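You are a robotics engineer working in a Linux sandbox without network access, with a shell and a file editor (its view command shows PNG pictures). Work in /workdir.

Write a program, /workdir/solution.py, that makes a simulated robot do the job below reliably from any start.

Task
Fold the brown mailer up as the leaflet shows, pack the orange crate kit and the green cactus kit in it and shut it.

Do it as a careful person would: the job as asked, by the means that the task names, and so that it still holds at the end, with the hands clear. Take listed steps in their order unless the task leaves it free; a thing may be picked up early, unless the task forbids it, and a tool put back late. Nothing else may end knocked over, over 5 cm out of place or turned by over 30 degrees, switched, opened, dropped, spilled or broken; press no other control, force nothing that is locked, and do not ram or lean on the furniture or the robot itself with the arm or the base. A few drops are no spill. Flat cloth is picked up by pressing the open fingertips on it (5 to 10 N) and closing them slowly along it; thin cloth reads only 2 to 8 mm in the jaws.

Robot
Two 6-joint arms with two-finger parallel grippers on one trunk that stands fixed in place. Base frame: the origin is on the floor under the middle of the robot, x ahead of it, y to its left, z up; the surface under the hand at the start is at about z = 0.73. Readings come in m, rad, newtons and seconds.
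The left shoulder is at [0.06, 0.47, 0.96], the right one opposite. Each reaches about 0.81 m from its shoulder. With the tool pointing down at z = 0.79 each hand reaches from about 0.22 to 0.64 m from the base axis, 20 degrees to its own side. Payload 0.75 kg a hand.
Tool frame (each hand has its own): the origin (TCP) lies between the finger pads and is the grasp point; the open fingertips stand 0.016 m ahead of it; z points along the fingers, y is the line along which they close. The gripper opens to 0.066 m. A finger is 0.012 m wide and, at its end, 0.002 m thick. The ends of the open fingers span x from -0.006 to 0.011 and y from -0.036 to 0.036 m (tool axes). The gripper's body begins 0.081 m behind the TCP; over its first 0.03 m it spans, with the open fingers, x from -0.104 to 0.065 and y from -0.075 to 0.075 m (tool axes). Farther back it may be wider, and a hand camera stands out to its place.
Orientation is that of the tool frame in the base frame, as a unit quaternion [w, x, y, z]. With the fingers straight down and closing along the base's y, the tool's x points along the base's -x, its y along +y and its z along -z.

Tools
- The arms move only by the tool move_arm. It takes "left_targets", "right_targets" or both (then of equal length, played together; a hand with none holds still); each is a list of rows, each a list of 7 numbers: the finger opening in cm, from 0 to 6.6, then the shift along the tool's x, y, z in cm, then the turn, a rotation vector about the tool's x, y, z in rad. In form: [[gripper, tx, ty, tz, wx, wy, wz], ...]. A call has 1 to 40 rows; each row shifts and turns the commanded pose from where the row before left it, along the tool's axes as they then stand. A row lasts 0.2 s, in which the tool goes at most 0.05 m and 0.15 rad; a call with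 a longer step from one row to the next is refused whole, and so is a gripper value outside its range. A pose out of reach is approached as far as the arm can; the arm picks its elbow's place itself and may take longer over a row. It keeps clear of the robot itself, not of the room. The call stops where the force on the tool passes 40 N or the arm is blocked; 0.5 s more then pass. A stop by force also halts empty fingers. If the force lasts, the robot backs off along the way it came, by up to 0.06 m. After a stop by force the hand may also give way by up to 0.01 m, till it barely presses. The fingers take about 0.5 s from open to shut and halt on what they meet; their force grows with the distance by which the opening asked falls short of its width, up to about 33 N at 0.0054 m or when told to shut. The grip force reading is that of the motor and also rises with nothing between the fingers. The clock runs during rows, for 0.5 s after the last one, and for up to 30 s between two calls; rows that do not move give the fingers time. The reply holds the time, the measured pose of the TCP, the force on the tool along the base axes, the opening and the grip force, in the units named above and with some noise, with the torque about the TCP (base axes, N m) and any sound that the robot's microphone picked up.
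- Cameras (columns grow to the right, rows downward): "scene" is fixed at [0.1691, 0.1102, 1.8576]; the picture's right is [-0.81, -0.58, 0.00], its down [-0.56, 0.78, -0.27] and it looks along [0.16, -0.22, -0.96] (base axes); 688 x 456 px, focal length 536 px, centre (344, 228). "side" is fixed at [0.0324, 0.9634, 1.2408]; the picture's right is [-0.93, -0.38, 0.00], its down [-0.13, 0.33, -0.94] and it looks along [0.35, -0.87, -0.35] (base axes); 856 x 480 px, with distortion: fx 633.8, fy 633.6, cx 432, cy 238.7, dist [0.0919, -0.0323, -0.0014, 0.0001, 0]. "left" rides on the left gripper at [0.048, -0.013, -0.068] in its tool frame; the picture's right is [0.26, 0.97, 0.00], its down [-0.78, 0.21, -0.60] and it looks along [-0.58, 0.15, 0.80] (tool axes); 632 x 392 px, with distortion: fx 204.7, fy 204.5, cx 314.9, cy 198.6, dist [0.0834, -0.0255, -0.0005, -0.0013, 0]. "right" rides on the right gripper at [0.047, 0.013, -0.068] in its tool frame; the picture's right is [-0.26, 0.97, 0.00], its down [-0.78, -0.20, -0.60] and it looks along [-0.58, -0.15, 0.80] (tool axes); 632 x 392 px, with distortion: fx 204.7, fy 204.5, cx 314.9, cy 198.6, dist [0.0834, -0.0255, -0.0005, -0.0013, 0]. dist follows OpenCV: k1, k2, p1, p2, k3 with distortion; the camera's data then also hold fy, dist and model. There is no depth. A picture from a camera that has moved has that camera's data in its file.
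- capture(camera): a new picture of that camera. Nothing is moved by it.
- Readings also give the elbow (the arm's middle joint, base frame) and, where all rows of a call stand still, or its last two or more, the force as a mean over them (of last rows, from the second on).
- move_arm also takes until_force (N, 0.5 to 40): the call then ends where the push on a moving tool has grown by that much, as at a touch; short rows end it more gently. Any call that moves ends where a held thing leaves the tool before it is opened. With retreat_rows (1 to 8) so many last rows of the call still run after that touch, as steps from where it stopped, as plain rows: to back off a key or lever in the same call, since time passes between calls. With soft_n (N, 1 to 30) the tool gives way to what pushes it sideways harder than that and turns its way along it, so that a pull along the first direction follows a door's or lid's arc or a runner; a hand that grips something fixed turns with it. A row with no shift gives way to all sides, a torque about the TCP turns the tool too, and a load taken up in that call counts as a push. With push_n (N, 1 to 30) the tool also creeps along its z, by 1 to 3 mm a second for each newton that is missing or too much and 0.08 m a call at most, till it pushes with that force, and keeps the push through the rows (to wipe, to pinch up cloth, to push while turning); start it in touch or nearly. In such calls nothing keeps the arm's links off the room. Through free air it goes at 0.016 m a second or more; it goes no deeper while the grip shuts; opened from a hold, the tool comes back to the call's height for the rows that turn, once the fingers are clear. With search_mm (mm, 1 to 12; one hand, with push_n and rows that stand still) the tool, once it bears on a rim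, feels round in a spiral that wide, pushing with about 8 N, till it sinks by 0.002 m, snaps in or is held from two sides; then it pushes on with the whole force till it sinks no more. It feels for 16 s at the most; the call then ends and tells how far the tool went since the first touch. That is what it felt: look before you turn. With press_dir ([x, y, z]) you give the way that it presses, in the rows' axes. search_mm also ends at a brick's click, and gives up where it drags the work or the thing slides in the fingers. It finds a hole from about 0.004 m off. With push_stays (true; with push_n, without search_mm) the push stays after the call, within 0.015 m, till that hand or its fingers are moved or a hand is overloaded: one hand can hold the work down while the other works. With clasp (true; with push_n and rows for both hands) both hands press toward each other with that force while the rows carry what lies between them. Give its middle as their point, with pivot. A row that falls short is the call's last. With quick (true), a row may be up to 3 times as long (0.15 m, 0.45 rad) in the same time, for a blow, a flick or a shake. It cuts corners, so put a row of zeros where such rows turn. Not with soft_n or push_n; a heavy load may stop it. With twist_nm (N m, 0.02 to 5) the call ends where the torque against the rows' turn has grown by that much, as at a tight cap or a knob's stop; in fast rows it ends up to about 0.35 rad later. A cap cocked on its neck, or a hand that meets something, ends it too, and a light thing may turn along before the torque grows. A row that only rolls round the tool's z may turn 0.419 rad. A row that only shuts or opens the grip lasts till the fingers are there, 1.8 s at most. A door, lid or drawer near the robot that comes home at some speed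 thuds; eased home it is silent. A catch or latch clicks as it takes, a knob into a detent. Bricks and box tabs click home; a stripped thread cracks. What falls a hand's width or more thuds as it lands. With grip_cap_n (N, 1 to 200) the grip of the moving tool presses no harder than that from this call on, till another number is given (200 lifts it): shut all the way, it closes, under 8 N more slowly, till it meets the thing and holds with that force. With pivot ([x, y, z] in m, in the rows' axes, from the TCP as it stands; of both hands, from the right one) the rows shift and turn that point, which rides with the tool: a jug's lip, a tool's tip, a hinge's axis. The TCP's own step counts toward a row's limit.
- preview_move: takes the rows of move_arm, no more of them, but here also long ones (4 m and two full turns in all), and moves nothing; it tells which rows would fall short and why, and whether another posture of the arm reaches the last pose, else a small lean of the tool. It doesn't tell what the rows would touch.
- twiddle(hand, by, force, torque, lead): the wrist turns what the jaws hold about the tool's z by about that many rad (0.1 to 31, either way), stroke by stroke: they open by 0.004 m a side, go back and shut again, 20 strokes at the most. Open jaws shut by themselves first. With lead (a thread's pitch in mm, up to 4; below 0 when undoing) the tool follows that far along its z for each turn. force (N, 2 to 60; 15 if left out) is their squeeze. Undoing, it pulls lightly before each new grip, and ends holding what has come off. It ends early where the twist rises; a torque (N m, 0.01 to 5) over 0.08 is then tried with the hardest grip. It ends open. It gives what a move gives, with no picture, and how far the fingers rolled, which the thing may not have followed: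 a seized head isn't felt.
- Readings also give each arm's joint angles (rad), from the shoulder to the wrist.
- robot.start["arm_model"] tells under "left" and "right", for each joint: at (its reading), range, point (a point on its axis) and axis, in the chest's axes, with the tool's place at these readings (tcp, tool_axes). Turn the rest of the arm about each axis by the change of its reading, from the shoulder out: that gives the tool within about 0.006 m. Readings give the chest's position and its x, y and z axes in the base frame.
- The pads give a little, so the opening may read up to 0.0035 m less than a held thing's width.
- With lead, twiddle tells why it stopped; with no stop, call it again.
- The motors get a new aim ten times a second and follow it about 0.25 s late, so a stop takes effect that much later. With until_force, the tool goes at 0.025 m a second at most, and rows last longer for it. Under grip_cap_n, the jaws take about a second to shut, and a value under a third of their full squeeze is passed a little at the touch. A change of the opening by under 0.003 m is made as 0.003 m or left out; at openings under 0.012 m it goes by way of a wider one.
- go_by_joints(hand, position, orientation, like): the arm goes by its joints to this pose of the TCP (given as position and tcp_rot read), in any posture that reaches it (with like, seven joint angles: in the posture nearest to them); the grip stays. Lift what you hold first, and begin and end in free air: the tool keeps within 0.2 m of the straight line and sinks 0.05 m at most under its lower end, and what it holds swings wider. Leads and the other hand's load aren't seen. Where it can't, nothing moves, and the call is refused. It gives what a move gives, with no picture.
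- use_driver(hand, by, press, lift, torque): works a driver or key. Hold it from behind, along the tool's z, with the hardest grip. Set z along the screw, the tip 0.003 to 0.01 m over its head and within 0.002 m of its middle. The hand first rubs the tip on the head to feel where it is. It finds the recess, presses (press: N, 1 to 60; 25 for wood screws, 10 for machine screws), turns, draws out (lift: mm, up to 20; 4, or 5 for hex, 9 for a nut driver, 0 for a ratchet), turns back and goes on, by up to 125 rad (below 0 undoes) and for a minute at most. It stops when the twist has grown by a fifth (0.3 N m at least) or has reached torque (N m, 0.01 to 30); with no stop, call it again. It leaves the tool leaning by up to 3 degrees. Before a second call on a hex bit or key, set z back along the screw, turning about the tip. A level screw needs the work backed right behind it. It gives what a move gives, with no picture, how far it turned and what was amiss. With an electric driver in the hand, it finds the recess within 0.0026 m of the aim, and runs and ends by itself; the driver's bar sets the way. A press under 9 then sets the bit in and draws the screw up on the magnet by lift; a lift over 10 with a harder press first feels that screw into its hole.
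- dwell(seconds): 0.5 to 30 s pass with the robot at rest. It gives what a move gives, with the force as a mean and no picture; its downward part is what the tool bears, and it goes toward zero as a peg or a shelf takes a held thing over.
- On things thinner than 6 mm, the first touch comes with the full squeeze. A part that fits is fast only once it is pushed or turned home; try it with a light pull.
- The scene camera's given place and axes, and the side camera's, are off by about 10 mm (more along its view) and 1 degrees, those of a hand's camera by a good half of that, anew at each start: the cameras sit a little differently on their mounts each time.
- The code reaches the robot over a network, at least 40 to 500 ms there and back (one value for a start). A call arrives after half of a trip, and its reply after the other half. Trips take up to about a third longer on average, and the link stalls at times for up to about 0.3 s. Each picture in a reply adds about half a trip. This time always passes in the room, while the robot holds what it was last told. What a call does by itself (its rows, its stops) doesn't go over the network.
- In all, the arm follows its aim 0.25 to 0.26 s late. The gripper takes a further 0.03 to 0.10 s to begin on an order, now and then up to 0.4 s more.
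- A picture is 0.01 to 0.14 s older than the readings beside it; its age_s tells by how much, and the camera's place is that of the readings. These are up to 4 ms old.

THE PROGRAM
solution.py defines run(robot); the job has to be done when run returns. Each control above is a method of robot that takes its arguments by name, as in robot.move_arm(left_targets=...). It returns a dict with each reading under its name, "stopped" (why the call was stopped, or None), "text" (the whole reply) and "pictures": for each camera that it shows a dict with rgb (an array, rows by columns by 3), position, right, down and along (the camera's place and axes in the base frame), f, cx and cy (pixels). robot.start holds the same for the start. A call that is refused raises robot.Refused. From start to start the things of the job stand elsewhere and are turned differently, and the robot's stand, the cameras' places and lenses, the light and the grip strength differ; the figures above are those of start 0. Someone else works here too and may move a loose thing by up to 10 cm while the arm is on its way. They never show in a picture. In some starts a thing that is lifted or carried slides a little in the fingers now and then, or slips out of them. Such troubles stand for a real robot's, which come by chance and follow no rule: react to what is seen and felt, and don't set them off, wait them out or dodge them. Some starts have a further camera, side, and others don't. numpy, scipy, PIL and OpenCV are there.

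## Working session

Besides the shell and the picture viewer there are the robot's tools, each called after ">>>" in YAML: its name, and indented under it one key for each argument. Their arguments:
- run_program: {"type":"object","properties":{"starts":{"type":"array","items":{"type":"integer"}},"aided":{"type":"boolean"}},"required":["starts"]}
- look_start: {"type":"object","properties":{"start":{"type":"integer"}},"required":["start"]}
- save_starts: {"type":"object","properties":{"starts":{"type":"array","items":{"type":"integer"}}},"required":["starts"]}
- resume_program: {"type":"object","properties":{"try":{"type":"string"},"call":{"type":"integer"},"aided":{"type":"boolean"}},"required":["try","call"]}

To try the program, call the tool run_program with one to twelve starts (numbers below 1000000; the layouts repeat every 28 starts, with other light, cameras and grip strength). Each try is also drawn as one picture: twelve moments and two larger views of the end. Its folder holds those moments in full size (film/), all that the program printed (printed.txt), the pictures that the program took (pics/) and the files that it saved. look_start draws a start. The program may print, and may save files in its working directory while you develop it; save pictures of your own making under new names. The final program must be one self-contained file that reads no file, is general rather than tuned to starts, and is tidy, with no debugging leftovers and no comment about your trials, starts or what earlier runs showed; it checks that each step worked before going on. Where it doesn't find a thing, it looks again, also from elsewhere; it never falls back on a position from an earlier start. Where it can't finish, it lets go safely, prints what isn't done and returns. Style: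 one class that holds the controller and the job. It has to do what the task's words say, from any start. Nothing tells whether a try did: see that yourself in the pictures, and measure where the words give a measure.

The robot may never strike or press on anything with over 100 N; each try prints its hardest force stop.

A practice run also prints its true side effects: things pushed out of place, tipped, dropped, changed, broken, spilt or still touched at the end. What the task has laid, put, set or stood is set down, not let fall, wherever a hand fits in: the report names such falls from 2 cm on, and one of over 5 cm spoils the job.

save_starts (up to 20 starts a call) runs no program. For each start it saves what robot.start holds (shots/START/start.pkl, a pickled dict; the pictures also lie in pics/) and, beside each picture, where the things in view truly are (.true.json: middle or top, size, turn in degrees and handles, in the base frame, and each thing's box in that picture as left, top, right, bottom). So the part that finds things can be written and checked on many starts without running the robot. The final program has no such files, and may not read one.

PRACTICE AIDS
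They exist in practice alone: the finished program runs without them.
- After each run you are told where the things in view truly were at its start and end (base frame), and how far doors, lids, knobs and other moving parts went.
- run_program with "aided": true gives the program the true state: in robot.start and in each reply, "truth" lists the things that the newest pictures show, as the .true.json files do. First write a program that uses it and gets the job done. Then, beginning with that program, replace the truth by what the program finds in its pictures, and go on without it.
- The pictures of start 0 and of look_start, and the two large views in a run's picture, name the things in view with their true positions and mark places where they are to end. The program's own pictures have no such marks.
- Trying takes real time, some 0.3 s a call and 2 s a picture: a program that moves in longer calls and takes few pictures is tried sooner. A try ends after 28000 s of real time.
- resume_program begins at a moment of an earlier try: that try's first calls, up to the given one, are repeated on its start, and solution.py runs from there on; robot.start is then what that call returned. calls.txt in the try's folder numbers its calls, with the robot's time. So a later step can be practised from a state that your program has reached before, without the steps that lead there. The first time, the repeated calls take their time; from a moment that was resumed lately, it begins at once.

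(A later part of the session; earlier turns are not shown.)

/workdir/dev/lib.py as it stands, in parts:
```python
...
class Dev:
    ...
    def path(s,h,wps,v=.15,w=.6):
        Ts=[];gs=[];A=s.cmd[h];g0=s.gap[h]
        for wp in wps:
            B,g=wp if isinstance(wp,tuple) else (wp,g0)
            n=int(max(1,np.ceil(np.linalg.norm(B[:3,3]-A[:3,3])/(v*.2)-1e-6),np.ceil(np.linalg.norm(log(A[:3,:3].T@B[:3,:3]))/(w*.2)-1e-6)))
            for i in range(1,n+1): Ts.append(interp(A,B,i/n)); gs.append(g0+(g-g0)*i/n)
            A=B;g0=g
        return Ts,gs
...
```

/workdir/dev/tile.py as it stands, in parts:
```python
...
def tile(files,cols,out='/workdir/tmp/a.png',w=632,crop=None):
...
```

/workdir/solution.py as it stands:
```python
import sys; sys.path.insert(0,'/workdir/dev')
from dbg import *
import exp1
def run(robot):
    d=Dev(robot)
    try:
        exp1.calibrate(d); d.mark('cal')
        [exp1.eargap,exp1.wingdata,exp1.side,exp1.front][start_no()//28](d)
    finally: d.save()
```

>>> run_program:
  starts: [21,49,77,105]
  aided: true

```text
start 21: the program ran to its end; ended at 48 s after 40 calls; force stops 0; side effects: mailer is still touched; picture: runs/012_start21/film.png
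truly, at the start (base frame, m): brown mailer middle [0.297, -0.045, 0.731], turned -93.0 degrees; orange crate kit middle [0.491, 0.193, 0.738], turned -96.0 degrees; brown mailer inside top [0.301, -0.045, 0.733], turned -93.0 degrees; green cactus kit middle [0.346, 0.296, 0.739], turned -103.0 degrees; brown mailer back wall middle [0.385, -0.051, 0.731], turned to -0.0 degrees (shut 90.0, open 0.0); brown mailer left back ear middle [0.39, 0.059, 0.731], turned to 0.0 degrees (shut 90.0, open 0.0); brown mailer lid middle [0.471, -0.056, 0.731], turned to -0.0 degrees (shut 90.0, open 0.0); brown mailer left outer wall middle [0.304, 0.075, 0.731], turned to -0.0 degrees (shut 90.0, open 0.0); brown mailer right back ear middle [0.377, -0.16, 0.731], turned to 0.0 degrees (shut 90.0, open 0.0); brown mailer right outer wall middle [0.29, -0.165, 0.731], turned to -0.0 degrees (shut 90.0, open 0.0); brown mailer front wall middle [0.209, -0.04, 0.731], turned to 0.0 degrees (shut 90.0, open 0.0); brown mailer left lid wing middle [0.477, 0.044, 0.731], turned to 0.0 degrees (shut 90.0, open 0.0); brown mailer left wall top middle [0.306, 0.109, 0.731], turned to 0.0 degrees (shut 90.0, open 0.0); brown mailer right lid wing middle [0.465, -0.156, 0.731], turned to 0.0 degrees (shut 90.0, open 0.0); brown mailer left front ear middle [0.217, 0.07, 0.731], turned to -0.0 degrees (shut 90.0, open 0.0); brown mailer right wall top middle [0.288, -0.2, 0.731], turned to 0.0 degrees (shut 90.0, open 0.0)
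truly, at the end (base frame, m): brown mailer middle [0.336, -0.044, 0.731], turned -98.0 degrees; orange crate kit middle [0.491, 0.193, 0.738], turned -96.0 degrees; brown mailer inside top [0.34, -0.045, 0.733], turned -98.0 degrees; green cactus kit middle [0.346, 0.296, 0.739], turned -103.0 degrees; brown mailer front wall middle [0.249, -0.033, 0.732], turned to 0.3 degrees (shut 90.0, open 0.0); brown mailer right back ear middle [0.408, -0.165, 0.732], turned to 0.7 degrees (shut 90.0, open 0.0); brown mailer back wall middle [0.424, -0.056, 0.732], turned to 0.4 degrees (shut 90.0, open 0.0); brown mailer left outer wall middle [0.352, 0.075, 0.732], turned to 0.0 degrees (shut 90.0, open 0.0); brown mailer left front ear middle [0.265, 0.076, 0.732], turned to 0.0 degrees (shut 90.0, open 0.0); brown mailer right outer wall middle [0.32, -0.163, 0.732], turned to 0.1 degrees (shut 90.0, open 0.0); brown mailer right wall top middle [0.316, -0.198, 0.732], turned to -0.1 degrees (shut 90.0, open 0.0); brown mailer right front ear middle [0.236, -0.142, 0.732], turned to 0.4 degrees (shut 90.0, open 0.0); brown mailer left back ear middle [0.437, 0.053, 0.732], turned to 0.0 degrees (shut 90.0, open 0.0); brown mailer left wall top middle [0.357, 0.109, 0.732], turned to 0.0 degrees (shut 90.0, open 0.0); brown mailer right lid wing middle [0.496, -0.167, 0.732], turned to 0.0 degrees (shut 90.0, open 0.0); brown mailer right inner wall middle [0.311, -0.232, 0.732], turned to -0.1 degrees (shut 90.0, open 0.0)
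truly, parts that move: brown mailer back wall turns from 90 (shut) to 0 (open) degrees: -0 at the start, -0 to 0.4 on the way, 0.4 at the end; brown mailer left back ear turns from 90 (shut) to 0 (open) degrees: 0 at the start, 0 to 0 on the way, 0 at the end; brown mailer lid turns from 90 (shut) to 0 (open) degrees: -0 at the start, -0 to -0 on the way, 0 at the end; brown mailer left outer wall turns from 90 (shut) to 0 (open) degrees: -0 at the start, -0 to 0.5 on the way, 0 at the end; brown mailer right back ear turns from 90 (shut) to 0 (open) degrees: 0 at the start, 0 to 0.7 on the way, 0.7 at the end; brown mailer right outer wall turns from 90 (shut) to 0 (open) degrees: -0 at the start, -0 to 0.2 on the way, 0.1 at the end; brown mailer front wall turns from 90 (shut) to 0 (open) degrees: 0 at the start, 0 to 0.3 on the way, 0.3 at the end; brown mailer left lid wing turns from 90 (shut) to 0 (open) degrees: 0 at the start, 0 to 0.3 on the way, 0.3 at the end

start 49: the program ran to its end; ended at 103 s after 54 calls; force stops 0; side effects: mailer lid is still touched; picture: runs/012_start49/film.png
truly, at the start (base frame, m): brown mailer middle [0.297, -0.045, 0.731], turned -93.0 degrees; orange crate kit middle [0.491, 0.193, 0.738], turned -96.0 degrees; brown mailer inside top [0.301, -0.046, 0.733], turned -93.0 degrees; green cactus kit middle [0.346, 0.296, 0.739], turned -103.0 degrees; pink-potted cactus middle [0.43, 0.365, 0.753], turned -81.0 degrees; blue-potted cactus middle [0.49, 0.365, 0.745], turned -63.0 degrees; yellow-potted cactus middle [0.49, 0.425, 0.747], turned -72.0 degrees; red-potted cactus middle [0.43, 0.425, 0.745], turned -90.0 degrees; white-potted cactus middle [0.55, 0.365, 0.749], turned -45.0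 degrees; black-potted cactus middle [0.55, 0.425, 0.753], turned -54.0 degrees; bare slate base middle [0.487, 0.55, 0.738], turned -90.0 degrees; brown mailer front wall middle [0.209, -0.04, 0.731], turned to 0.0 degrees (shut 90.0, open 0.0); brown mailer right outer wall middle [0.29, -0.165, 0.731], turned to -0.0 degrees (shut 90.0, open 0.0); brown mailer back wall middle [0.385, -0.051, 0.731], turned to -0.0 degrees (shut 90.0, open 0.0); brown mailer right front ear middle [0.204, -0.15, 0.731], turned to -0.0 degrees (shut 90.0, open 0.0); brown mailer right wall top middle [0.288, -0.2, 0.731], turned to 0.0 degrees (shut 90.0, open 0.0)
truly, at the end (base frame, m): brown mailer middle [0.337, -0.043, 0.732], turned -95.0 degrees; orange crate kit middle [0.491, 0.193, 0.738], turned -96.0 degrees; brown mailer inside top [0.341, -0.044, 0.733], turned -95.0 degrees; green cactus kit middle [0.346, 0.296, 0.739], turned -103.0 degrees; brown mailer right lid wing middle [0.503, -0.158, 0.732], turned to 0.2 degrees (shut 90.0, open 0.0); brown mailer left lid wing middle [0.52, 0.042, 0.732], turned to 0.4 degrees (shut 90.0, open 0.0); brown mailer lid middle [0.511, -0.058, 0.731], turned to 0.1 degrees (shut 90.0, open 0.0); brown mailer left back ear middle [0.433, 0.059, 0.732], turned to 0.2 degrees (shut 90.0, open 0.0); brown mailer back wall middle [0.425, -0.051, 0.731], turned to -0.1 degrees (shut 90.0, open 0.0); brown mailer right back ear middle [0.414, -0.16, 0.732], turned to 0.4 degrees (shut 90.0, open 0.0); brown mailer tuck flap middle [0.593, -0.065, 0.732], turned to 0.1 degrees (shut 90.0, open 0.0); brown mailer left outer wall middle [0.347, 0.076, 0.732], turned to 0.1 degrees (shut 90.0, open 0.0); brown mailer left wall top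 middle [0.35, 0.111, 0.732], turned to 0.0 degrees (shut 90.0, open 0.0); brown mailer right outer wall middle [0.327, -0.163, 0.732], turned to 0.1 degrees (shut 90.0, open 0.0); brown mailer left inner wall middle [0.353, 0.145, 0.732], turned to 0.0 degrees (shut 90.0, open 0.0); brown mailer right wall top middle [0.324, -0.198, 0.732], turned to -0.1 degrees (shut 90.0, open 0.0)
truly, parts that move: brown mailer front wall turns from 90 (shut) to 0 (open) degrees: 0 at the start, 0 to 0.3 on the way, 0.3 at the end; brown mailer right outer wall turns from 90 (shut) to 0 (open) degrees: -0 at the start, -0 to 0.3 on the way, 0.1 at the end; brown mailer back wall turns from 90 (shut) to 0 (open) degrees: -0 at the start, -0.1 to 0.1 on the way, -0.1 at the end; brown mailer right front ear turns from 90 (shut) to 0 (open) degrees: -0 at the start, -0 to 0.1 on the way, 0.1 at the end; brown mailer right wall top turns from 90 (shut) to 0 (open) degrees: 0 at the start, -0.1 to 0 on the way, -0.1 at the end; brown mailer left outer wall turns from 90 (shut) to 0 (open) degrees: -0 at the start, -0 to 0.4 on the way, 0.1 at the end; brown mailer left wall top turns from 90 (shut) to 0 (open) degrees: 0 at the start, 0 to 0 on the way, 0 at the end; brown mailer right inner wall turns from 90 (shut) to 0 (open) degrees: 0 at the start, -0.1 to 0 on the way, -0.1 at the end

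start 77: the program ran to its end; ended at 61 s after 47 calls; force stops 0; side effects: mailer is still touched; picture: runs/012_start77/film.png
truly, at the start (base frame, m): brown mailer middle [0.297, -0.045, 0.731], turned -93.0 degrees; orange crate kit middle [0.491, 0.193, 0.738], turned -96.0 degrees; brown mailer inside top [0.301, -0.046, 0.733], turned -93.0 degrees; green cactus kit middle [0.346, 0.296, 0.739], turned -103.0 degrees; brown mailer front wall middle [0.209, -0.04, 0.731], turned to 0.0 degrees (shut 90.0, open 0.0); brown mailer back wall middle [0.385, -0.051, 0.731], turned to -0.0 degrees (shut 90.0, open 0.0); brown mailer left outer wall middle [0.304, 0.074, 0.731], turned to -0.0 degrees (shut 90.0, open 0.0); brown mailer right outer wall middle [0.29, -0.165, 0.731], turned to -0.0 degrees (shut 90.0, open 0.0); brown mailer left front ear middle [0.217, 0.07, 0.731], turned to -0.0 degrees (shut 90.0, open 0.0); brown mailer right front ear middle [0.204, -0.15, 0.731], turned to -0.0 degrees (shut 90.0, open 0.0); brown mailer left inner wall middle [0.308, 0.143, 0.731], turned to 0.0 degrees (shut 90.0, open 0.0); brown mailer left back ear middle [0.39, 0.059, 0.731], turned to 0.0 degrees (shut 90.0, open 0.0); brown mailer right back ear middle [0.377, -0.16, 0.731], turned to 0.0 degrees (shut 90.0, open 0.0); brown mailer left wall top middle [0.306, 0.109, 0.731], turned to 0.0 degrees (shut 90.0, open 0.0); brown mailer right wall top middle [0.288, -0.2, 0.731], turned to 0.0 degrees (shut 90.0, open 0.0); brown mailer lid middle [0.471, -0.056, 0.731], turned to -0.0 degrees (shut 90.0, open 0.0)
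truly, at the end (base frame, m): brown mailer middle [0.34, -0.047, 0.731], turned -94.0 degrees; orange crate kit middle [0.491, 0.193, 0.738], turned -96.0 degrees; brown mailer inside top [0.344, -0.047, 0.733], turned -94.0 degrees; green cactus kit middle [0.346, 0.296, 0.739], turned -103.0 degrees; brown mailer right inner wall middle [0.327, -0.235, 0.732], turned to -0.2 degrees (shut 90.0, open 0.0); brown mailer right wall top middle [0.329, -0.201, 0.732], turned to -0.5 degrees (shut 90.0, open 0.0); brown mailer back wall middle [0.428, -0.053, 0.731], turned to 0.0 degrees (shut 90.0, open 0.0); brown mailer front wall middle [0.253, -0.04, 0.732], turned to 0.4 degrees (shut 90.0, open 0.0); brown mailer right outer wall middle [0.332, -0.166, 0.732], turned to 0.5 degrees (shut 90.0, open 0.0); brown mailer left outer wall middle [0.349, 0.073, 0.732], turned to 0.3 degrees (shut 90.0, open 0.0); brown mailer right back ear middle [0.419, -0.163, 0.732], turned to 0.6 degrees (shut 90.0, open 0.0); brown mailer right front ear middle [0.246, -0.15, 0.732], turned to 0.5 degrees (shut 90.0, open 0.0); brown mailer left back ear middle [0.435, 0.057, 0.732], turned to 0.3 degrees (shut 90.0, open 0.0); brown mailer left front ear middle [0.262, 0.069, 0.732], turned to 0.2 degrees (shut 90.0, open 0.0); brown mailer left wall top middle [0.352, 0.108, 0.732], turned to 0.1 degrees (shut 90.0, open 0.0); brown mailer lid middle [0.514, -0.059, 0.731], turned to -0.0 degrees (shut 90.0, open 0.0)
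truly, parts that move: brown mailer front wall turns from 90 (shut) to 0 (open) degrees: 0 at the start, 0 to 0.4 on the way, 0.4 at the end; brown mailer back wall turns from 90 (shut) to 0 (open) degrees: -0 at the start, -0 to -0 on the way, 0 at the end; brown mailer left outer wall turns from 90 (shut) to 0 (open) degrees: -0 at the start, -0 to 0.3 on the way, 0.3 at the end; brown mailer right outer wall turns from 90 (shut) to 0 (open) degrees: -0 at the start, -0 to 0.5 on the way, 0.5 at the end; brown mailer left front ear turns from 90 (shut) to 0 (open) degrees: -0 at the start, -0 to 0.2 on the way, 0.2 at the end; brown mailer right front ear turns from 90 (shut) to 0 (open) degrees: -0 at the start, -0 to 0.5 on the way, 0.5 at the end; brown mailer left inner wall turns from 90 (shut) to 0 (open) degrees: 0 at the start, 0 to 0 on the way, 0 at the end; brown mailer left back ear turns from 90 (shut) to 0 (open) degrees: 0 at the start, 0 to 0.3 on the way, 0.3 at the end

start 105: the program ran to its end; ended at 90 s after 51 calls; force stops 0; side effects: mailer is still touched; picture: runs/012_start105/film.png
truly, at the start (base frame, m): brown mailer middle [0.297, -0.045, 0.731], turned -93.0 degrees; orange crate kit middle [0.491, 0.193, 0.738], turned -96.0 degrees; brown mailer inside top [0.301, -0.046, 0.733], turned -93.0 degrees; green cactus kit middle [0.346, 0.296, 0.739], turned -103.0 degrees; brown mailer back wall middle [0.385, -0.051, 0.731], turned to -0.0 degrees (shut 90.0, open 0.0); brown mailer right back ear middle [0.377, -0.16, 0.731], turned to 0.0 degrees (shut 90.0, open 0.0); brown mailer right outer wall middle [0.29, -0.165, 0.731], turned to -0.0 degrees (shut 90.0, open 0.0); brown mailer left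 inner wall middle [0.308, 0.143, 0.731], turned to 0.0 degrees (shut 90.0, open 0.0); brown mailer lid middle [0.471, -0.056, 0.731], turned to -0.0 degrees (shut 90.0, open 0.0); brown mailer left back ear middle [0.39, 0.059, 0.731], turned to 0.0 degrees (shut 90.0, open 0.0); pink-potted cactus middle [0.43, 0.365, 0.753], turned -81.0 degrees; brown mailer front wall middle [0.209, -0.04, 0.731], turned to 0.0 degrees (shut 90.0, open 0.0); brown mailer left outer wall middle [0.304, 0.074, 0.731], turned to -0.0 degrees (shut 90.0, open 0.0); brown mailer right wall top middle [0.288, -0.2, 0.731], turned to 0.0 degrees (shut 90.0, open 0.0); brown mailer right lid wing middle [0.465, -0.156, 0.731], turned to 0.0 degrees (shut 90.0, open 0.0); brown mailer left wall top middle [0.306, 0.109, 0.731], turned to 0.0 degrees (shut 90.0, open 0.0)
truly, at the end (base frame, m): brown mailer middle [0.375, -0.049, 0.731], turned -92.0 degrees; orange crate kit middle [0.491, 0.193, 0.738], turned -96.0 degrees; brown mailer inside top [0.379, -0.049, 0.733], turned -92.0 degrees; green cactus kit middle [0.346, 0.296, 0.739], turned -103.0 degrees; brown mailer left outer wall middle [0.38, 0.071, 0.732], turned to 0.0 degrees (shut 90.0, open 0.0); brown mailer front wall middle [0.287, -0.046, 0.732], turned to 0.1 degrees (shut 90.0, open 0.0); brown mailer left back ear middle [0.466, 0.057, 0.732], turned to 0.4 degrees (shut 90.0, open 0.0); brown mailer right front ear middle [0.284, -0.156, 0.732], turned to 0.5 degrees (shut 90.0, open 0.0); brown mailer back wall middle [0.463, -0.053, 0.731], turned to 0.0 degrees (shut 90.0, open 0.0); brown mailer left wall top middle [0.381, 0.106, 0.732], turned to 0.1 degrees (shut 90.0, open 0.0); brown mailer left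 front ear middle [0.293, 0.064, 0.732], turned to 0.1 degrees (shut 90.0, open 0.0); brown mailer left inner wall middle [0.382, 0.14, 0.732], turned to 0.0 degrees (shut 90.0, open 0.0); brown mailer right outer wall middle [0.37, -0.169, 0.732], turned to 0.3 degrees (shut 90.0, open 0.0); brown mailer left lid wing middle [0.553, 0.044, 0.732], turned to 0.1 degrees (shut 90.0, open 0.0); brown mailer right wall top middle [0.368, -0.204, 0.732], turned to -0.1 degrees (shut 90.0, open 0.0); brown mailer lid middle [0.549, -0.056, 0.732], turned to -0.0 degrees (shut 90.0, open 0.0)
truly, parts that move: brown mailer back wall turns from 90 (shut) to 0 (open) degrees: -0 at the start, -0 to -0 on the way, 0 at the end; brown mailer right back ear turns from 90 (shut) to 0 (open) degrees: 0 at the start, 0 to 0.5 on the way, 0.5 at the end; brown mailer right outer wall turns from 90 (shut) to 0 (open) degrees: -0 at the start, -0 to 0.3 on the way, 0.3 at the end; brown mailer left inner wall turns from 90 (shut) to 0 (open) degrees: 0 at the start, 0 to 0 on the way, 0 at the end; brown mailer lid turns from 90 (shut) to 0 (open) degrees: -0 at the start, -0 to -0 on the way, -0 at the end; brown mailer left back ear turns from 90 (shut) to 0 (open) degrees: 0 at the start, 0 to 0.4 on the way, 0.4 at the end; brown mailer front wall turns from 90 (shut) to 0 (open) degrees: 0 at the start, 0 to 0.4 on the way, 0.1 at the end; brown mailer left outer wall turns from 90 (shut) to 0 (open) degrees: -0 at the start, -0 to 0.2 on the way, 0 at the end
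```

```bash
cd /workdir && for s in 21 49 77 105; do echo == $s; head -18 runs/012_start$s/log.txt | cut -c1-230; done
```

```text
== 21
calib [40.7 44.8 36.8 28.1 37.  42.7 44.7 45.1 49.6 46.2 64.  57.4] [  297.4   -47.3 -1635.9]
calib [42.2 44.8 37.7 28.1 36.9 42.7 45.8 45.1 49.7 46.  63.8 57.5] [  297.2   -48.1 -1634.2]
CHECKPOINT cal call 12 clock 21.4
15 32s held | 0.297 -0.045 0.731 -93.0 0 
16 34s dragged | 0.339 -0.045 0.731 -94.0 0 
relook 0.54 [339.9 -48.4 -94.9]
18 38s  | 0.339 -0.045 0.732 -94.0 0 
23 44s pressed | 0.338 -0.045 0.731 -95.0 0 
      l e[ 2.   2.7 -1.1] r[ 0.5 -0.   0.4] F[-6.9 -3.  11.3] | r e[-2.   2.   2.6] r[-0.2  0.2  0.3] F[14.3  3.5 -2.4]
24 47s pried | 0.336 -0.044 0.731 -98.0 0 rbe=1
      l e[ 7.4  5.3 -1.1] r[ 0.6 -0.1  0.6] F[ 5.7 -3.5  8.3] | r e[-11.9   3.4  -8.9] r[-0.6  1.6  1.2] F[ 8.6  6.2 -3.9]
25 48s released | 0.336 -0.044 0.731 -98.0 0 rbe=1
== 49
calib [64.5 79.7 64.  78.  54.5 68.5 48.5 78.4 54.2 73.5 62.4 78.2] [  295.3   -49.  -1630.3]
calib [64.6 79.7 64.  78.9 54.3 68.7 49.  78.4 53.9 73.4 62.6 78.2] [  295.5   -48.6 -1630.9]
CHECKPOINT cal call 12 clock 25.0
15 36s held | 0.297 -0.047 0.731 -93.0 0 
16 38s dragged | 0.34 -0.045 0.731 -95.0 0 
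relook 0.74 [338.6 -47.8 -94.7]
18 41s  | 0.339 -0.044 0.732 -95.0 0 
23 49s pressed | 0.338 -0.044 0.732 -95.0 0 
      l e[1.6 3.2 1.9] r[ 1.  -0.1 -0.1] F[ 8.7  0.3 13.6] | r e[1.9 2.7 2.9] r[0.4 0.2 0.1] F[ -8.6 -12.8   2.6]
24 52s pried | 0.337 -0.043 0.732 -95.0 0 
      l e[1.5 3.2 2. ] r[ 0.8 -0.  -0.3] F[ 1.7 -0.6 20.4] | r e[-5.3  3.5 -7.1] r[0.1 0.9 0.5] F[-12.1  -8.6   2. ]
25 53s released | 0.337 -0.043 0.732 -95.0 0 
27 58s right wing at 110 | 0.337 -0.043 0.732 -95.0 0 
r e[-1.9  2.8 -0.7] r[0.4 0.6 0. ] F[-10.4  -6.6   2.7]
28 61s back | 0.337 -0.043 0.732 -95.0 0 
29 63s right wing at 110 | 0.337 -0.043 0.732 -95.0 0 
r e[-1.3  3.4 -0.4] r[0.9 0.5 0.3] F[-10.2  -6.    2.5]
30 74s held | 0.337 -0.043 0.732 -95.0 0 
== 77
calib [48.3 72.7 33.2 40.3 43.3 52.  46.  55.4 43.4 55.5 59.7 60.3] [  294.3   -47.  -1633.5]
calib [48.2 72.6 33.3 40.4 43.5 52.  45.9 55.6 44.2 55.6 59.9 60.4] [  294.4   -47.2 -1633.9]
CHECKPOINT cal call 12 clock 24.1
15 35s held | 0.297 -0.046 0.731 -93.0 0 
16 37s dragged | 0.341 -0.047 0.731 -94.0 0 
relook 0.48 [338.  -49.5 -94.5]
18 39s  | 0.341 -0.047 0.731 -94.0 0 rbe=1
23 46s pressed | 0.341 -0.047 0.731 -94.0 0 rbe=1
      l e[1.  1.  0.7] r[ 0.4 -0.3  0.1] F[ 7.4 -1.7 11. ] | r e[0.5 2.1 2.9] r[ 0.7  0.2 -0. ] F[ -4.3 -12.2   2.4]
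24 49s pried | 0.34 -0.047 0.731 -94.0 0 rbe=1
      l e[0.6 1.3 1. ] r[ 0.3 -0.   0.2] F[ 0.8 -2.3 15. ] | r e[-5.5  0.7 -3.7] r[-0.   0.8  0.5] F[-4.8 -5.8  1.4]
25 51s released | 0.34 -0.047 0.731 -94.0 0 rbe=1
27 55s over | 0.34 -0.047 0.731 -94.0 0 rbe=1
r e[-1.2  4.2  1.7] r[0.9 0.2 0.4] F[ 0.3 -0.8 -5.7]
28 56s over | 0.34 -0.047 0.731 -94.0 0 rbe=1
r e[-0.2  2.3 -0.2] r[0.6 0.  0. ] F[-5.1 -4.5  2.2]
29 58s over | 0.34 -0.047 0.731 -94.0 0 rbe=1
r e[1.  2.5 0.2] r[ 0.6 -0.  -0.2] F[-3.9 -4.2  4.3]
== 105
calib [44.3 72.9 42.4 55.7 43.4 62.2 53.  52.7 49.7 49.8 66.9 74.4] [  295.1   -46.6 -1633.4]
calib [44.2 72.9 42.5 55.7 43.3 62.1 52.8 52.6 49.5 49.8 67.1 74.4] [  294.6   -46.5 -1633.3]
CHECKPOINT cal call 12 clock 27.1
15 39s held | 0.297 -0.046 0.731 -93.0 0 
16 41s dragged | 0.374 -0.047 0.731 -96.0 0 
relook 0.50 [370.7 -48.8 -96.2]
18 45s  | 0.374 -0.047 0.731 -96.0 0 
23 54s pressed | 0.375 -0.047 0.731 -94.0 0 
      l e[-0.   2.   0.3] r[ 0.3  0.1 -0.2] F[13.5 -3.8 10.3] | r e[ 4.1 -3.5  2.4] r[-0.3  0.3 -0.7] F[-11.6  -7.8   3. ]
24 57s pried | 0.374 -0.048 0.731 -92.0 0 
      l e[-3.1  2.  -0. ] r[ 0.6  0.7 -0.3] F[-5.9  7.7 19.8] | r e[ 0.9 -5.1 -5.4] r[-0.8  0.5 -0.6] F[-4.9 -6.2  1.8]
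25 58s released | 0.374 -0.048 0.731 -92.0 0 
   TEXT right hand out of reach, approached as far as the arm can: row 5 (row 5: the arm would meet the robot's body; short by 0.007 m and 0.0 rad)
27 62s front at 120 | 0.374 -0.049 0.731 -92.0 0 
r e[0. 0. 0.] r[0. 0. 0.] F[1.1 1.7 2.6]
   TEXT right hand out of reach, approached as far as the arm can: row 12 (row 12: the arm would meet the robot's body; short by 0.011 m and 0.0 rad)
28 66s back | 0.374 -0.049 0.731 -92.0 0 
29 68s front at 150 | 0.375 -0.049 0.731 -92.0 0 
```

```bash
cd /workdir && for r in 004_start6 005_start6 006_start6 007_start6 009_start6 010_start6; do echo "=== $r"; grep -v '^import\|^from' runs/$r/solution.py | head -40 | cut -c1-220; done | head -150
```

```text
=== 004_start6
def run(robot):
    d=Dev(robot)
    # look at each other's gripper
    TR=pose([.36,-.03,.93],DOWN)
    Rl=axes([0,-1,-.15],x=[0,0,-1])
    d.go(right=(TR,0.066),left=(pose([.40,.14,.90],axes([0,-1,-.8],x=[0,0,-1])),.066),wait=3)
    d.go(left=(pose([.38,.12,.93],axes([0,-1,-.6],x=[0,0,-1])),.066),wait=3)
    d.rep('left');d.rep('right')
    d.pic('left');d.pic('side')
    d.go(right=(TR,0.0),wait=3)
    d.pic('left')
    d.go(right=(pose([.36,-.03,.93],Rz(90)@DOWN),0.0),wait=3);d.rep('right')
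    d.pic('left');d.pic('side')
    d.go(right=(pose([.36,-.03,.93],Rz(90)@DOWN),0.066),wait=3)
    d.pic('left');d.pic('side');d.pic('right')
    # press on the floor
    d.go(left=(pose([.38,.3,1.0],DOWN),.066))
    d.go(right=(pose([.30,0,.78],DOWN),0.0),wait=3);d.rep('right')
    d.pic('right');d.pic('side')
    for z in np.arange(.76,.724,-.003):
        d.go(right=pose([.30,0,z],DOWN),wait=2);d.rep('right')
    d.pic('right');d.pic('side')
    for y in np.arange(0,-.05,-.006):
        d.go(right=pose([.30,y,z],DOWN),wait=2);d.rep('right')
    for x in np.arange(.3,.35,.006):
        d.go(right=pose([x,y,z],DOWN),wait=2);d.rep('right')
    for z in np.arange(z,.77,.004):
        d.go(right=pose([x,y,z],DOWN),wait=2);d.rep('right')
    d.save()
=== 005_start6
def run(robot):
    d=Dev(robot)
    M=pose([.299,.006,.73],Rz(-81.6))
    RL=axes([.5,0,-.866],x=[0,-1,0])
    RL=axes([.55,0,-.83],y=[0,1,0])
    el=rad(35)
    RR=axes([-np.cos(el),0,-np.sin(el)],x=[0,-1,0])
    side=-1 if RR[2,1]>0 else 1
    d.p(side,ik('right',M@tipT(mm(235,0,20),RR,side,.066)),ik('left',M@tipT(mm(-50,0,20),RL)))
    t=lambda x,z,g=.066:(M@tipT(mm(x,0,z),RR,side,g),g)
    d.go(left=(M@tipT(mm(-60,0,100),RL),0),right=t(240,100))
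    d.reach(left=(M@tipT(mm(-60,0,10),RL),0),right=t(240,10))
    d.rep('left');d.rep('right')
    d.go(left=pose([0,0,-.02])@d.cmd['left'],right=pose([0,0,-.014])@d.cmd['right'],v=.03,wait=2)
    d.rep('left');d.rep('right')
    d.pic('side');d.pic('right')
    u=M[:3,0]
    for i in range(8):
        d.go(right=pose(-u*.007)@d.cmd['right'],v=.03,wait=1);d.rep('right')
    d.pic('side');d.pic('right')
    for a in range(10,100,10):
        d.go(right=t(88+110*np.cos(rad(a)),110*np.sin(rad(a))),v=.05,wait=1);d.rep('right',a)
        if a in(30,60,90): d.pic('side')
    d.go(right=t(200,130),v=.05,wait=1);d.rep('right',a)
    d.go(right=t(280,130),v=.05,wait=1);d.rep('right',a)
    d.pic('side')
    for i in range(3):
        d.note(robot.dwell(seconds=4),'dwell');d.rep('right',a)
    d.save()
=== 006_start6
def run(robot):
    d=resumed(robot,5)
    M=pose([.305,.003,.73],Rz(-80))
    def t(x,z,el=35,g=.066):
        el=rad(el); RR=axes([-np.cos(el),0,-np.sin(el)],x=[0,-1,0])
        return (M@tipT(mm(x,0,z),RR,-1,g),g)
    d.go(right=t(240,30)); d.reach(right=t(235,4)); d.rep('right')
    d.pic('right')
    for x in range(225,130,-15):
        d.go(right=t(x,0),v=.05,wait=1); d.rep('right',x)
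    d.pic('side')
    for a in (20,40,60,75,90,105,120,135):
        d.go(right=[t(88+50*np.cos(rad(b)),50*np.sin(rad(b))) for b in range(0,a+1,5)],v=.05,wait=1);d.q(f'push {a}')
        if a in(60,90,135): d.pic('side')
        d.go(right=[t(88+50*np.cos(rad(b)),50*np.sin(rad(b))) for b in range(a,-1,-10)]+[t(140,5)],v=.1,wait=2);d.q('   rel')
    d.pic('side')
    for i in range(3):
        d.note(robot.dwell(seconds=10),'dwell');d.q()
    d.save()
=== 007_start6
def run(robot):
    d=resumed(robot,6)
    M=pose([.305,.001,.73],Rz(-80))
    def t(x,z,el=35,g=.066):
        el=rad(el); RR=axes([-np.cos(el),0,-np.sin(el)],x=[0,-1,0])
        return (M@tipT(mm(x,0,z),RR,-1,g),g)
    d.go(right=[t(150,50),t(175,100),t(260,140)]); d.q('out')
    d.go(right=[t(260,100,30,0),t(200,45,30,0)]);d.q('ready')
    RL=axes([.8,0,-.6],y=[0,1,0])
    d.go(left=pose([0,0,.03])@d.cmd['left'])
    d.go(left=M@tipT(mm(-75,0,20),RL))
    d.go(left=M@tipT(mm(-75,0,-8),RL),v=.03);d.rep('left')
    for a in (70,80,90,100,110,120,135,150,165):
        d.go(right=[t(88+45*np.cos(rad(b)),45*np.sin(rad(b)),max(30,b-70),0) for b in range(50,a+1,5)],v=.05,wait=1);d.q(f'push {a}')
        if a in(90,120,165): d.pic('side')
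        d.go(right=[t(88+45*np.cos(rad(b)),45*np.sin(rad(b)),max(30,b-70),0) for b in range(a,49,-10)]+[t(170,45,30,0)],v=.1,wait=2);d.q('   rel')
    d.pic('side')
    for i in range(2):
        d.note(robot.dwell(seconds=15),'dwell');d.q()
    d.save()
=== 009_start6
def run(robot):
    d=Dev(robot); n=int(os.getcwd().split('start')[-1])
    try: {6:A,34:B,62:C}[n](d,robot)
    finally: d.save()
def A(d,robot):
    d.drag('right',d.mailer(),pose([.375,0,.73],Rz(-90))); M=d.mailer()
    H=M@tipT(mm(-50,30,3),lean(-20,58,'h'))
    R=lean(90,65,'v',-1); sd=1 if R[2,1]<0 else -1
    t=lambda r,a,R=R,g=.066,x=-25:(M@tipT(mm(x,-56.5-r*np.cos(rad(a)),r*np.sin(rad(a))),R,sd,g),g)
    d.go(left=(shift(H,[0,0,.05]),.03),right=(shift(t(78,0)[0],[0,0,.05]),.066),v=.25)
    d.press(dict(left=12,right=2),left=(H,.03),right=t(78,0)); d.rep('right')
    d.go(right=shift(d.cmd['right'],M[:3,1]*.032),v=.04,wait=1); d.rep('right')
    for a in (10,25,40,55):
        d.go(right=t(48,a),v=.04); d.rep('right',a)
    d.go(right=[t(85,55),t(95,30)],v=.1,wait=1); d.q('rel'); d.pic('side')
    R2=lean(90,55,'v',-1); t2=lambda r,a:t(r,a,R2,0,30)
    d.go(right=[t2(90,20),t2(80,3)],v=.1); d.rep('right')
    d.go(right=t2(45,5),v=.1); d.rep('right')
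    for a in (30,60,90,115,150):
        d.go(right=[t2(45,b) for b in np.linspace(a-30,a,3)],v=.1,wait=1); d.q(f'push {a}')
        d.go(right=[t2(45,a-25),t2(50,max(a-60,5)),t2(70,max(a-90,5))],v=.15,wait=1); d.q('   rel')
    d.pic('side')
    for hold in (0.5,10):
        d.go(right=[t2(45,b) for b in (70,100,125,150)],v=.1); d.note(robot.dwell(seconds=hold),'d'); d.q(f'held {hold}')
        d.go(right=[t2(45,125),t2(50,90),t2(70,60)],v=.15,wait=1); d.q('   rel')
def B(d,robot):
    d.drag('right',d.mailer(),pose([.33,0,.73],Rz(-90))); M=d.mailer()
    H=M@tipT(mm(0,187,3),lean(0,50,'h'))
    R=lean(180,72,'v',1)
    t=lambda r,a,R=R,g=0:(M@tipT(mm(77+r*np.cos(rad(a)),187,r*np.sin(rad(a))),R,0,g),g)
    d.go(left=(shift(H,[0,0,.05]),.03),right=(shift(t(70,0)[0],[0,0,.05]),0),v=.25)
    d.press(dict(left=12,right=2),left=(H,.03),right=t(70,0)); d.rep('right')
    d.go(right=shift(d.cmd['right'],-M[:3,0]*.032),v=.04,wait=1); d.rep('right')
    for a in (10,25,40,55):
        d.go(right=t(40,a),v=.04); d.rep('right',a)
    d.go(right=[t(80,55),t(95,30)],v=.1,wait=1); d.q('rel'); d.pic('side')
    R2=lean(180,45,'v',1); t2=lambda r,a:t(r,a,R2,0)
    d.go(right=[t2(80,20),t2(70,3)],v=.1); d.rep('right')
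    d.go(right=t2(40,5),v=.1); d.rep('right')
    for a in (60,90,120,150,170):
=== 010_start6
def run(robot):
    d=Dev(robot); n=(int(os.getcwd().split('start')[-1])-6)//28
    try: A(d,robot,n)
    finally: d.save()
def plate(d,robot):
    for name,R in(('down',DOWN),('railx',Rz(90)@DOWN),('lean60',lean(0,60,'v',-1)),('side45',lean(90,45,'v',1))):
        out=[]
```

```bash
cd /workdir && cat dev/lib.py | sed -n 1,200p | cut -c1-200 | grep -n "def " ; for r in 005_start6 006_start6; do echo == $r; (cat runs/$r/log.txt 2>/dev/null || cat runs/$r/printed.txt) | cut -c1-200 | head -50; done
```

```text
5:def Rq(q): return Ro.from_quat([q[1],q[2],q[3],q[0]]).as_matrix()
6:def rot(v): return Ro.from_rotvec(v).as_matrix()
7:def log(R): return Ro.from_matrix(R).as_rotvec()
8:def Rx(a): return rot([rad(a),0,0])
9:def Ry(a): return rot([0,rad(a),0])
10:def Rz(a): return rot([0,0,rad(a)])
11:def pose(p,R=np.eye(3)):
15:def unit(v): v=np.array(v,float); return v/np.linalg.norm(v)
16:def axes(z,y=None,x=None):
23:def interp(A,B,s):
25:def project(p,P):
34:def ik(h,T):
43:    def __init__(s,robot,state=None):
49:    def p(s,*a): print(*a,file=s.out,flush=True)
50:    def meas(s,h): return pose(s.last[h+'_position'],Rq(s.last[h+'_tcp_rot']))
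51:    def note(s,r,tag):
59:    def save(s): pickle.dump((s.log,s.pics),open('log.pkl','wb'))
60:    def pic(s,cam,name=None):
65:    def rows(s,h,Ts,gaps):
70:    def path(s,h,wps,v=.15,w=.6):
78:    def go(s,left=None,right=None,v=.15,w=.6,wait=0,**kw):
89:    def angles(s):
91:    def mailer(s):
93:    def rep(s,h,tag=''):
96:def tipT(p,R,side=0,gap=0.):
99:def mm(*a): return np.array(a,float)/1000
100:def _reach(s,left=None,right=None,n=3,tol=.001,**kw):
112:def resumed(robot,run):
117:def _q(s,tag=''):
120:def shift(T,v): T=T.copy(); T[:3,3]+=v; return T
121:def lean(az,el,rail='v',flip=1):
125:def _press(s,N=8,**G):
136:def _drag(s,h,M0,M1):
== 005_start6
-1 (array([ 0.2858,  0.5561,  2.0421,  1.4632,  0.9544, -1.1465]), np.float64(0.31656058054117014)) (array([-0.9473,  0.5478,  1.8337, -1.4547,  0.2581,  1.8575]), np.float64(0.3685405597461155))
 l p [289.4  72.4 752.8] e [8.  2.7 0.2] r [ 0.4 -0.7  0. ] F [1.3, -0.6, -2.6] g 0.0 | [0.299, 0.006, 0.731] -82.0 0 
 r p [ 335.9 -226.   774.8] e [3.8 6.7 4.2] r [ 0.9 -0.5  0.5] F [2.6, 1.7, 1.9] g 0.066 | [0.299, 0.006, 0.731] -82.0 0 
 l p [291.8  66.4 751. ] e [10.4 -3.3 18.4] r [-1.5 -1.3  0.4] F [-7.6, 12.7, 25.5] g 0.0 | [0.301, 0.001, 0.731] -81.0 0 
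 r p [ 333.6 -227.1  766.2] e [1.5 5.6 9.6] r [ 1.5 -0.4  0.3] F [-3.9, -3.9, 12.7] g 0.0648 | [0.301, 0.001, 0.731] -81.0 0 
 r p [ 334.9 -226.3  766. ] e [ 3.9 -0.5  9.4] r [ 1.6 -0.2 -0.3] F [-4.0, -10.0, 15.4] g 0.0645 | [0.301, 0.001, 0.731] -81.0 0 
 r p [ 336.7 -224.2  766. ] e [ 6.7 -5.4  9.4] r [ 1.6 -0.2 -1.2] F [-7.3, -14.1, 18.3] g 0.0642 | [0.302, 0.001, 0.731] -81.0 0 
 r p [ 338.9 -219.8  765.9] e [ 9.9 -7.9  9.3] r [ 1.7 -0.3 -1.8] F [-4.8, -16.2, 20.1] g 0.0642 | [0.302, 0.0, 0.731] -81.0 0 
 r p [ 345.9 -215.9  766.2] e [ 17.9 -10.9   9.6] r [ 1.5 -1.  -2.8] F [-1.5, -15.8, 16.2] g 0.0648 | [0.302, 0.0, 0.731] -81.0 0 
 r p [ 351.5 -214.8  766.5] e [ 24.6 -16.7   9.9] r [ 1.3 -1.6 -3.7] F [-1.2, -20.1, 17.7] g 0.0651 | [0.302, 0.0, 0.731] -81.0 0 
 r p [ 355.3 -214.6  766.4] e [ 29.4 -23.5   9.8] r [ 1.2 -1.6 -5. ] F [-0.1, -24.9, 19.0] g 0.0651 | [0.302, 0.001, 0.731] -81.0 0 
 r p [ 360.3 -212.5  766.5] e [ 35.4 -28.3   9.9] r [ 1. -2. -6.] F [0.9, -28.6, 19.6] g 0.0654 | [0.303, 0.002, 0.731] -81.0 0 
 r p [ 365.6 -208.8  766.4] e [ 41.7 -31.5   9.8] r [ 0.8 -2.4 -6.7] F [1.1, -30.6, 19.7] g 0.066 | [0.304, 0.005, 0.731] -79.0 0 
10 r p [ 354.9 -207.1  777.9] e [ 26.1 -24.9  -7.4] r [-0.9 -0.5 -4.6] F [8.3, -18.8, -4.6] g 0.066 | [0.304, 0.005, 0.731] -79.0 0 riw=5 rwt=4
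20 r p [ 352.8 -196.1  805. ] e [ 24.7 -18.8   1.2] r [ 0.1 -0.8 -4.1] F [6.3, -17.7, 5.5] g 0.066 | [0.304, 0.005, 0.731] -79.0 0 riw=26 rwt=11
30 r p [ 329.8 -165.3  822.7] e [2.9 3.9 1.5] r [ 0.6 -0.6  0.2] F [2.2, 1.8, -1.6] g 0.066 | [0.304, 0.005, 0.731] -80.0 0 riw=19 rwt=-1
40 r p [ 324.3 -157.3  832.2] e [-1.   1.1 -4.7] r [0.3 0.5 0.1] F [1.4, -0.4, -7.0] g 0.066 | [0.304, 0.005, 0.731] -80.0 0 riw=19 rwt=-1
50 r p [ 321.3 -144.1  845. ] e [-2.   0.9 -5.5] r [0.1 0.6 0.1] F [0.1, -1.6, -6.5] g 0.066 | [0.304, 0.005, 0.731] -80.0 0 riw=19 rwt=-1
60 r p [ 320.1 -129.6  855.8] e [-0.9 -0.2 -5.7] r [0.1 0.6 0.1] F [-0.1, -1.2, -6.5] g 0.066 | [0.304, 0.005, 0.731] -80.0 0 riw=19 rwt=-1
70 r p [ 317.2 -113.2  863.5] e [-1.3 -1.  -6.1] r [-0.1  0.6  0.1] F [1.2, -0.3, -6.2] g 0.066 | [0.304, 0.005, 0.731] -80.0 0 riw=19 rwt=-1
80 r p [314.5 -95.6 869.5] e [-1.3 -1.7 -5. ] r [-0.2  0.4  0.3] F [-1.2, -1.4, -4.2] g 0.066 | [0.304, 0.004, 0.731] -80.0 0 riw=19 rwt=-1
90 r p [313.1 -75.5 878.6] e [ 0.1 -0.5  2.4] r [ 0.4 -0.4  0.3] F [-5.0, -5.4, 3.0] g 0.066 | [0.304, 0.004, 0.731] -80.0 0 riw=19 rwt=-1
90 r p [ 329.8 -182.   895. ] e [ 0.5  3.8 -1.2] r [0.6 0.4 0.2] F [6.2, 3.6, -5.4] g 0.066 | [0.304, 0.004, 0.731] -80.0 0 riw=19 rwt=-1
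90 r p [ 341.6 -261.2  895.9] e [ 0.6  3.7 -0.3] r [0.8 0.4 0.2] F [6.3, 2.5, -4.1] g 0.066 | [0.304, 0.004, 0.731] -80.0 0 riw=19
90 r p [ 341.1 -261.5  896. ] e [ 0.1  3.4 -0.2] r [0.8 0.4 0.2] F [5.2, 1.2, -2.9] g 0.066 | [0.304, 0.004, 0.731] -80.0 0 riw=19
90 r p [ 340.8 -261.7  896.3] e [-0.2  3.2  0.1] r [0.8 0.4 0.2] F [4.5, 2.4, -3.3] g 0.066 | [0.305, 0.003, 0.731] -80.0 0 riw=19
90 r p [ 340.6 -261.9  896.4] e [-0.4  3.   0.2] r [0.8 0.4 0.2] F [3.0, 1.2, -2.7] g 0.066 | [0.305, 0.003, 0.731] -80.0 0 riw=19
== 006_start6
 r p [ 346.8 -222.9  769.1] e [-0.7  5.6  3. ] r [ 0.8 -0.2  0.1] F [-5.7, 0.5, 3.7] g 0.066 | [0.305, 0.003, 0.731] -80.0 0 riw=19 rwt=-1
225 r p [ 346.1 -209.4  769.5] e [1.1 3.1 3.3] r [ 1.  -0.5 -0.2] F [-3.1, -2.3, 4.6] g 0.066 | [0.305, 0.003, 0.731] -80.0 0 riw=19 rwt=-1
210 r p [ 342.5 -195.3  769.8] e [0.1 2.4 3.6] r [ 0.8 -0.3  0. ] F [-4.4, -2.2, 4.2] g 0.066 | [0.305, 0.003, 0.731] -80.0 0 riw=19 rwt=-1
195 r p [ 340.3 -181.5  769.6] e [0.5 1.5 3.4] r [ 0.8 -0.3 -0.1] F [-4.4, -3.4, 4.3] g 0.066 | [0.305, 0.003, 0.731] -80.0 0 riw=19
180 r p [ 337.4 -166.5  770.3] e [0.2 1.7 4.1] r [ 0.8 -0.3 -0.1] F [-3.7, -3.7, 5.2] g 0.066 | [0.305, 0.003, 0.731] -80.0 0 riw=21 row=2 rwt=2
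165 r p [ 335.4 -153.7  769.1] e [ 0.8 -0.3  2.9] r [ 0.7 -0.4 -0.3] F [-4.1, -4.8, 4.6] g 0.066 | [0.305, 0.003, 0.731] -80.0 0 riw=22 row=4 rwt=2
150 r p [ 333.6 -140.5  769.1] e [ 1.6 -1.9  2.9] r [ 0.3 -0.2 -0. ] F [-4.5, -4.3, 4.0] g 0.066 | [0.305, 0.003, 0.731] -80.0 0 riw=20 row=8 rwt=1
135 r p [ 333.  -127.   770.1] e [ 3.6 -3.1  3.9] r [ 0.3 -0.3 -0.2] F [-4.4, -6.3, 3.8] g 0.066 | [0.305, 0.003, 0.731] -80.0 0 riw=20 row=15 rwt=1
push 20 | [0.305, 0.003, 0.731] -80.0 0 riw=20 row=23 rwt=1
   rel | [0.305, 0.002, 0.731] -80.0 0 riw=22 row=18 rwt=2
push 40 | [0.305, 0.002, 0.732] -80.0 0 riw=21 row=36 rwt=1
   rel | [0.305, 0.002, 0.731] -80.0 0 riw=25 row=17 rwt=3
push 60 | [0.305, 0.002, 0.731] -80.0 0 riw=21 row=54 rwt=1
   rel | [0.305, 0.002, 0.731] -80.0 0 riw=27 row=19 rwt=3
push 75 | [0.305, 0.002, 0.731] -80.0 0 riw=16 row=74 rwt=-1
   rel | [0.305, 0.002, 0.731] -80.0 0 riw=24 row=25 rwt=2
push 90 | [0.305, 0.002, 0.731] -80.0 0 row=91 rwt=-7
   rel | [0.305, 0.002, 0.731] -80.0 0 riw=23 row=32 rwt=4
push 105 | [0.305, 0.002, 0.731] -80.0 0 riw=-9 row=109 rwt=-6
   rel | [0.305, 0.002, 0.731] -80.0 0 riw=1 row=53 rwt=-1
push 120 | [0.305, 0.001, 0.731] -80.0 0 riw=-20 row=123 rwt=-9
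   rel | [0.305, 0.001, 0.731] -80.0 0 riw=-3 row=62 rwt=-1
push 135 | [0.305, 0.001, 0.731] -80.0 0 riw=-27 row=137 rwt=-12
   rel | [0.305, 0.001, 0.731] -80.0 0 riw=-4 row=63 rwt=-1
 | [0.305, 0.001, 0.731] -80.0 0 riw=-4 row=63 rwt=-1
 | [0.305, 0.001, 0.731] -80.0 0 riw=-4 row=62 rwt=-1
 | [0.305, 0.001, 0.731] -80.0 0 riw=-4 row=62 rwt=-1
```

```bash
cd /workdir && cat runs/012_start77/calls.txt | sed -n 17,27p | cut -c1-160; ls runs/012_start77/film; python3 -c "
import sys; sys.path.insert(0,'dev')
from tile import *
tile(sorted(glob.glob('runs/012_start77/film/*.png'))[7:10]+sorted(glob.glob('runs/012_start77/p_13*.png')),2,w=700)"
```

```text
17 16.2 s capture
18 19.8 s move_arm
19 20.9 s move_arm
20 21.1 s capture
21 21.3 s capture
22 22.9 s move_arm
23 24.1 s move_arm
24 24.2 s capture
25 24.5 s capture
26 32.0 s move_arm
27 33.4 s move_arm
00_0s.png
01_0s.png
02_6s.png
03_12s.png
04_20s.png
05_32s.png
06_38s.png
07_43s.png
08_49s.png
09_55s.png
10_60s.png
11_61s.png
```

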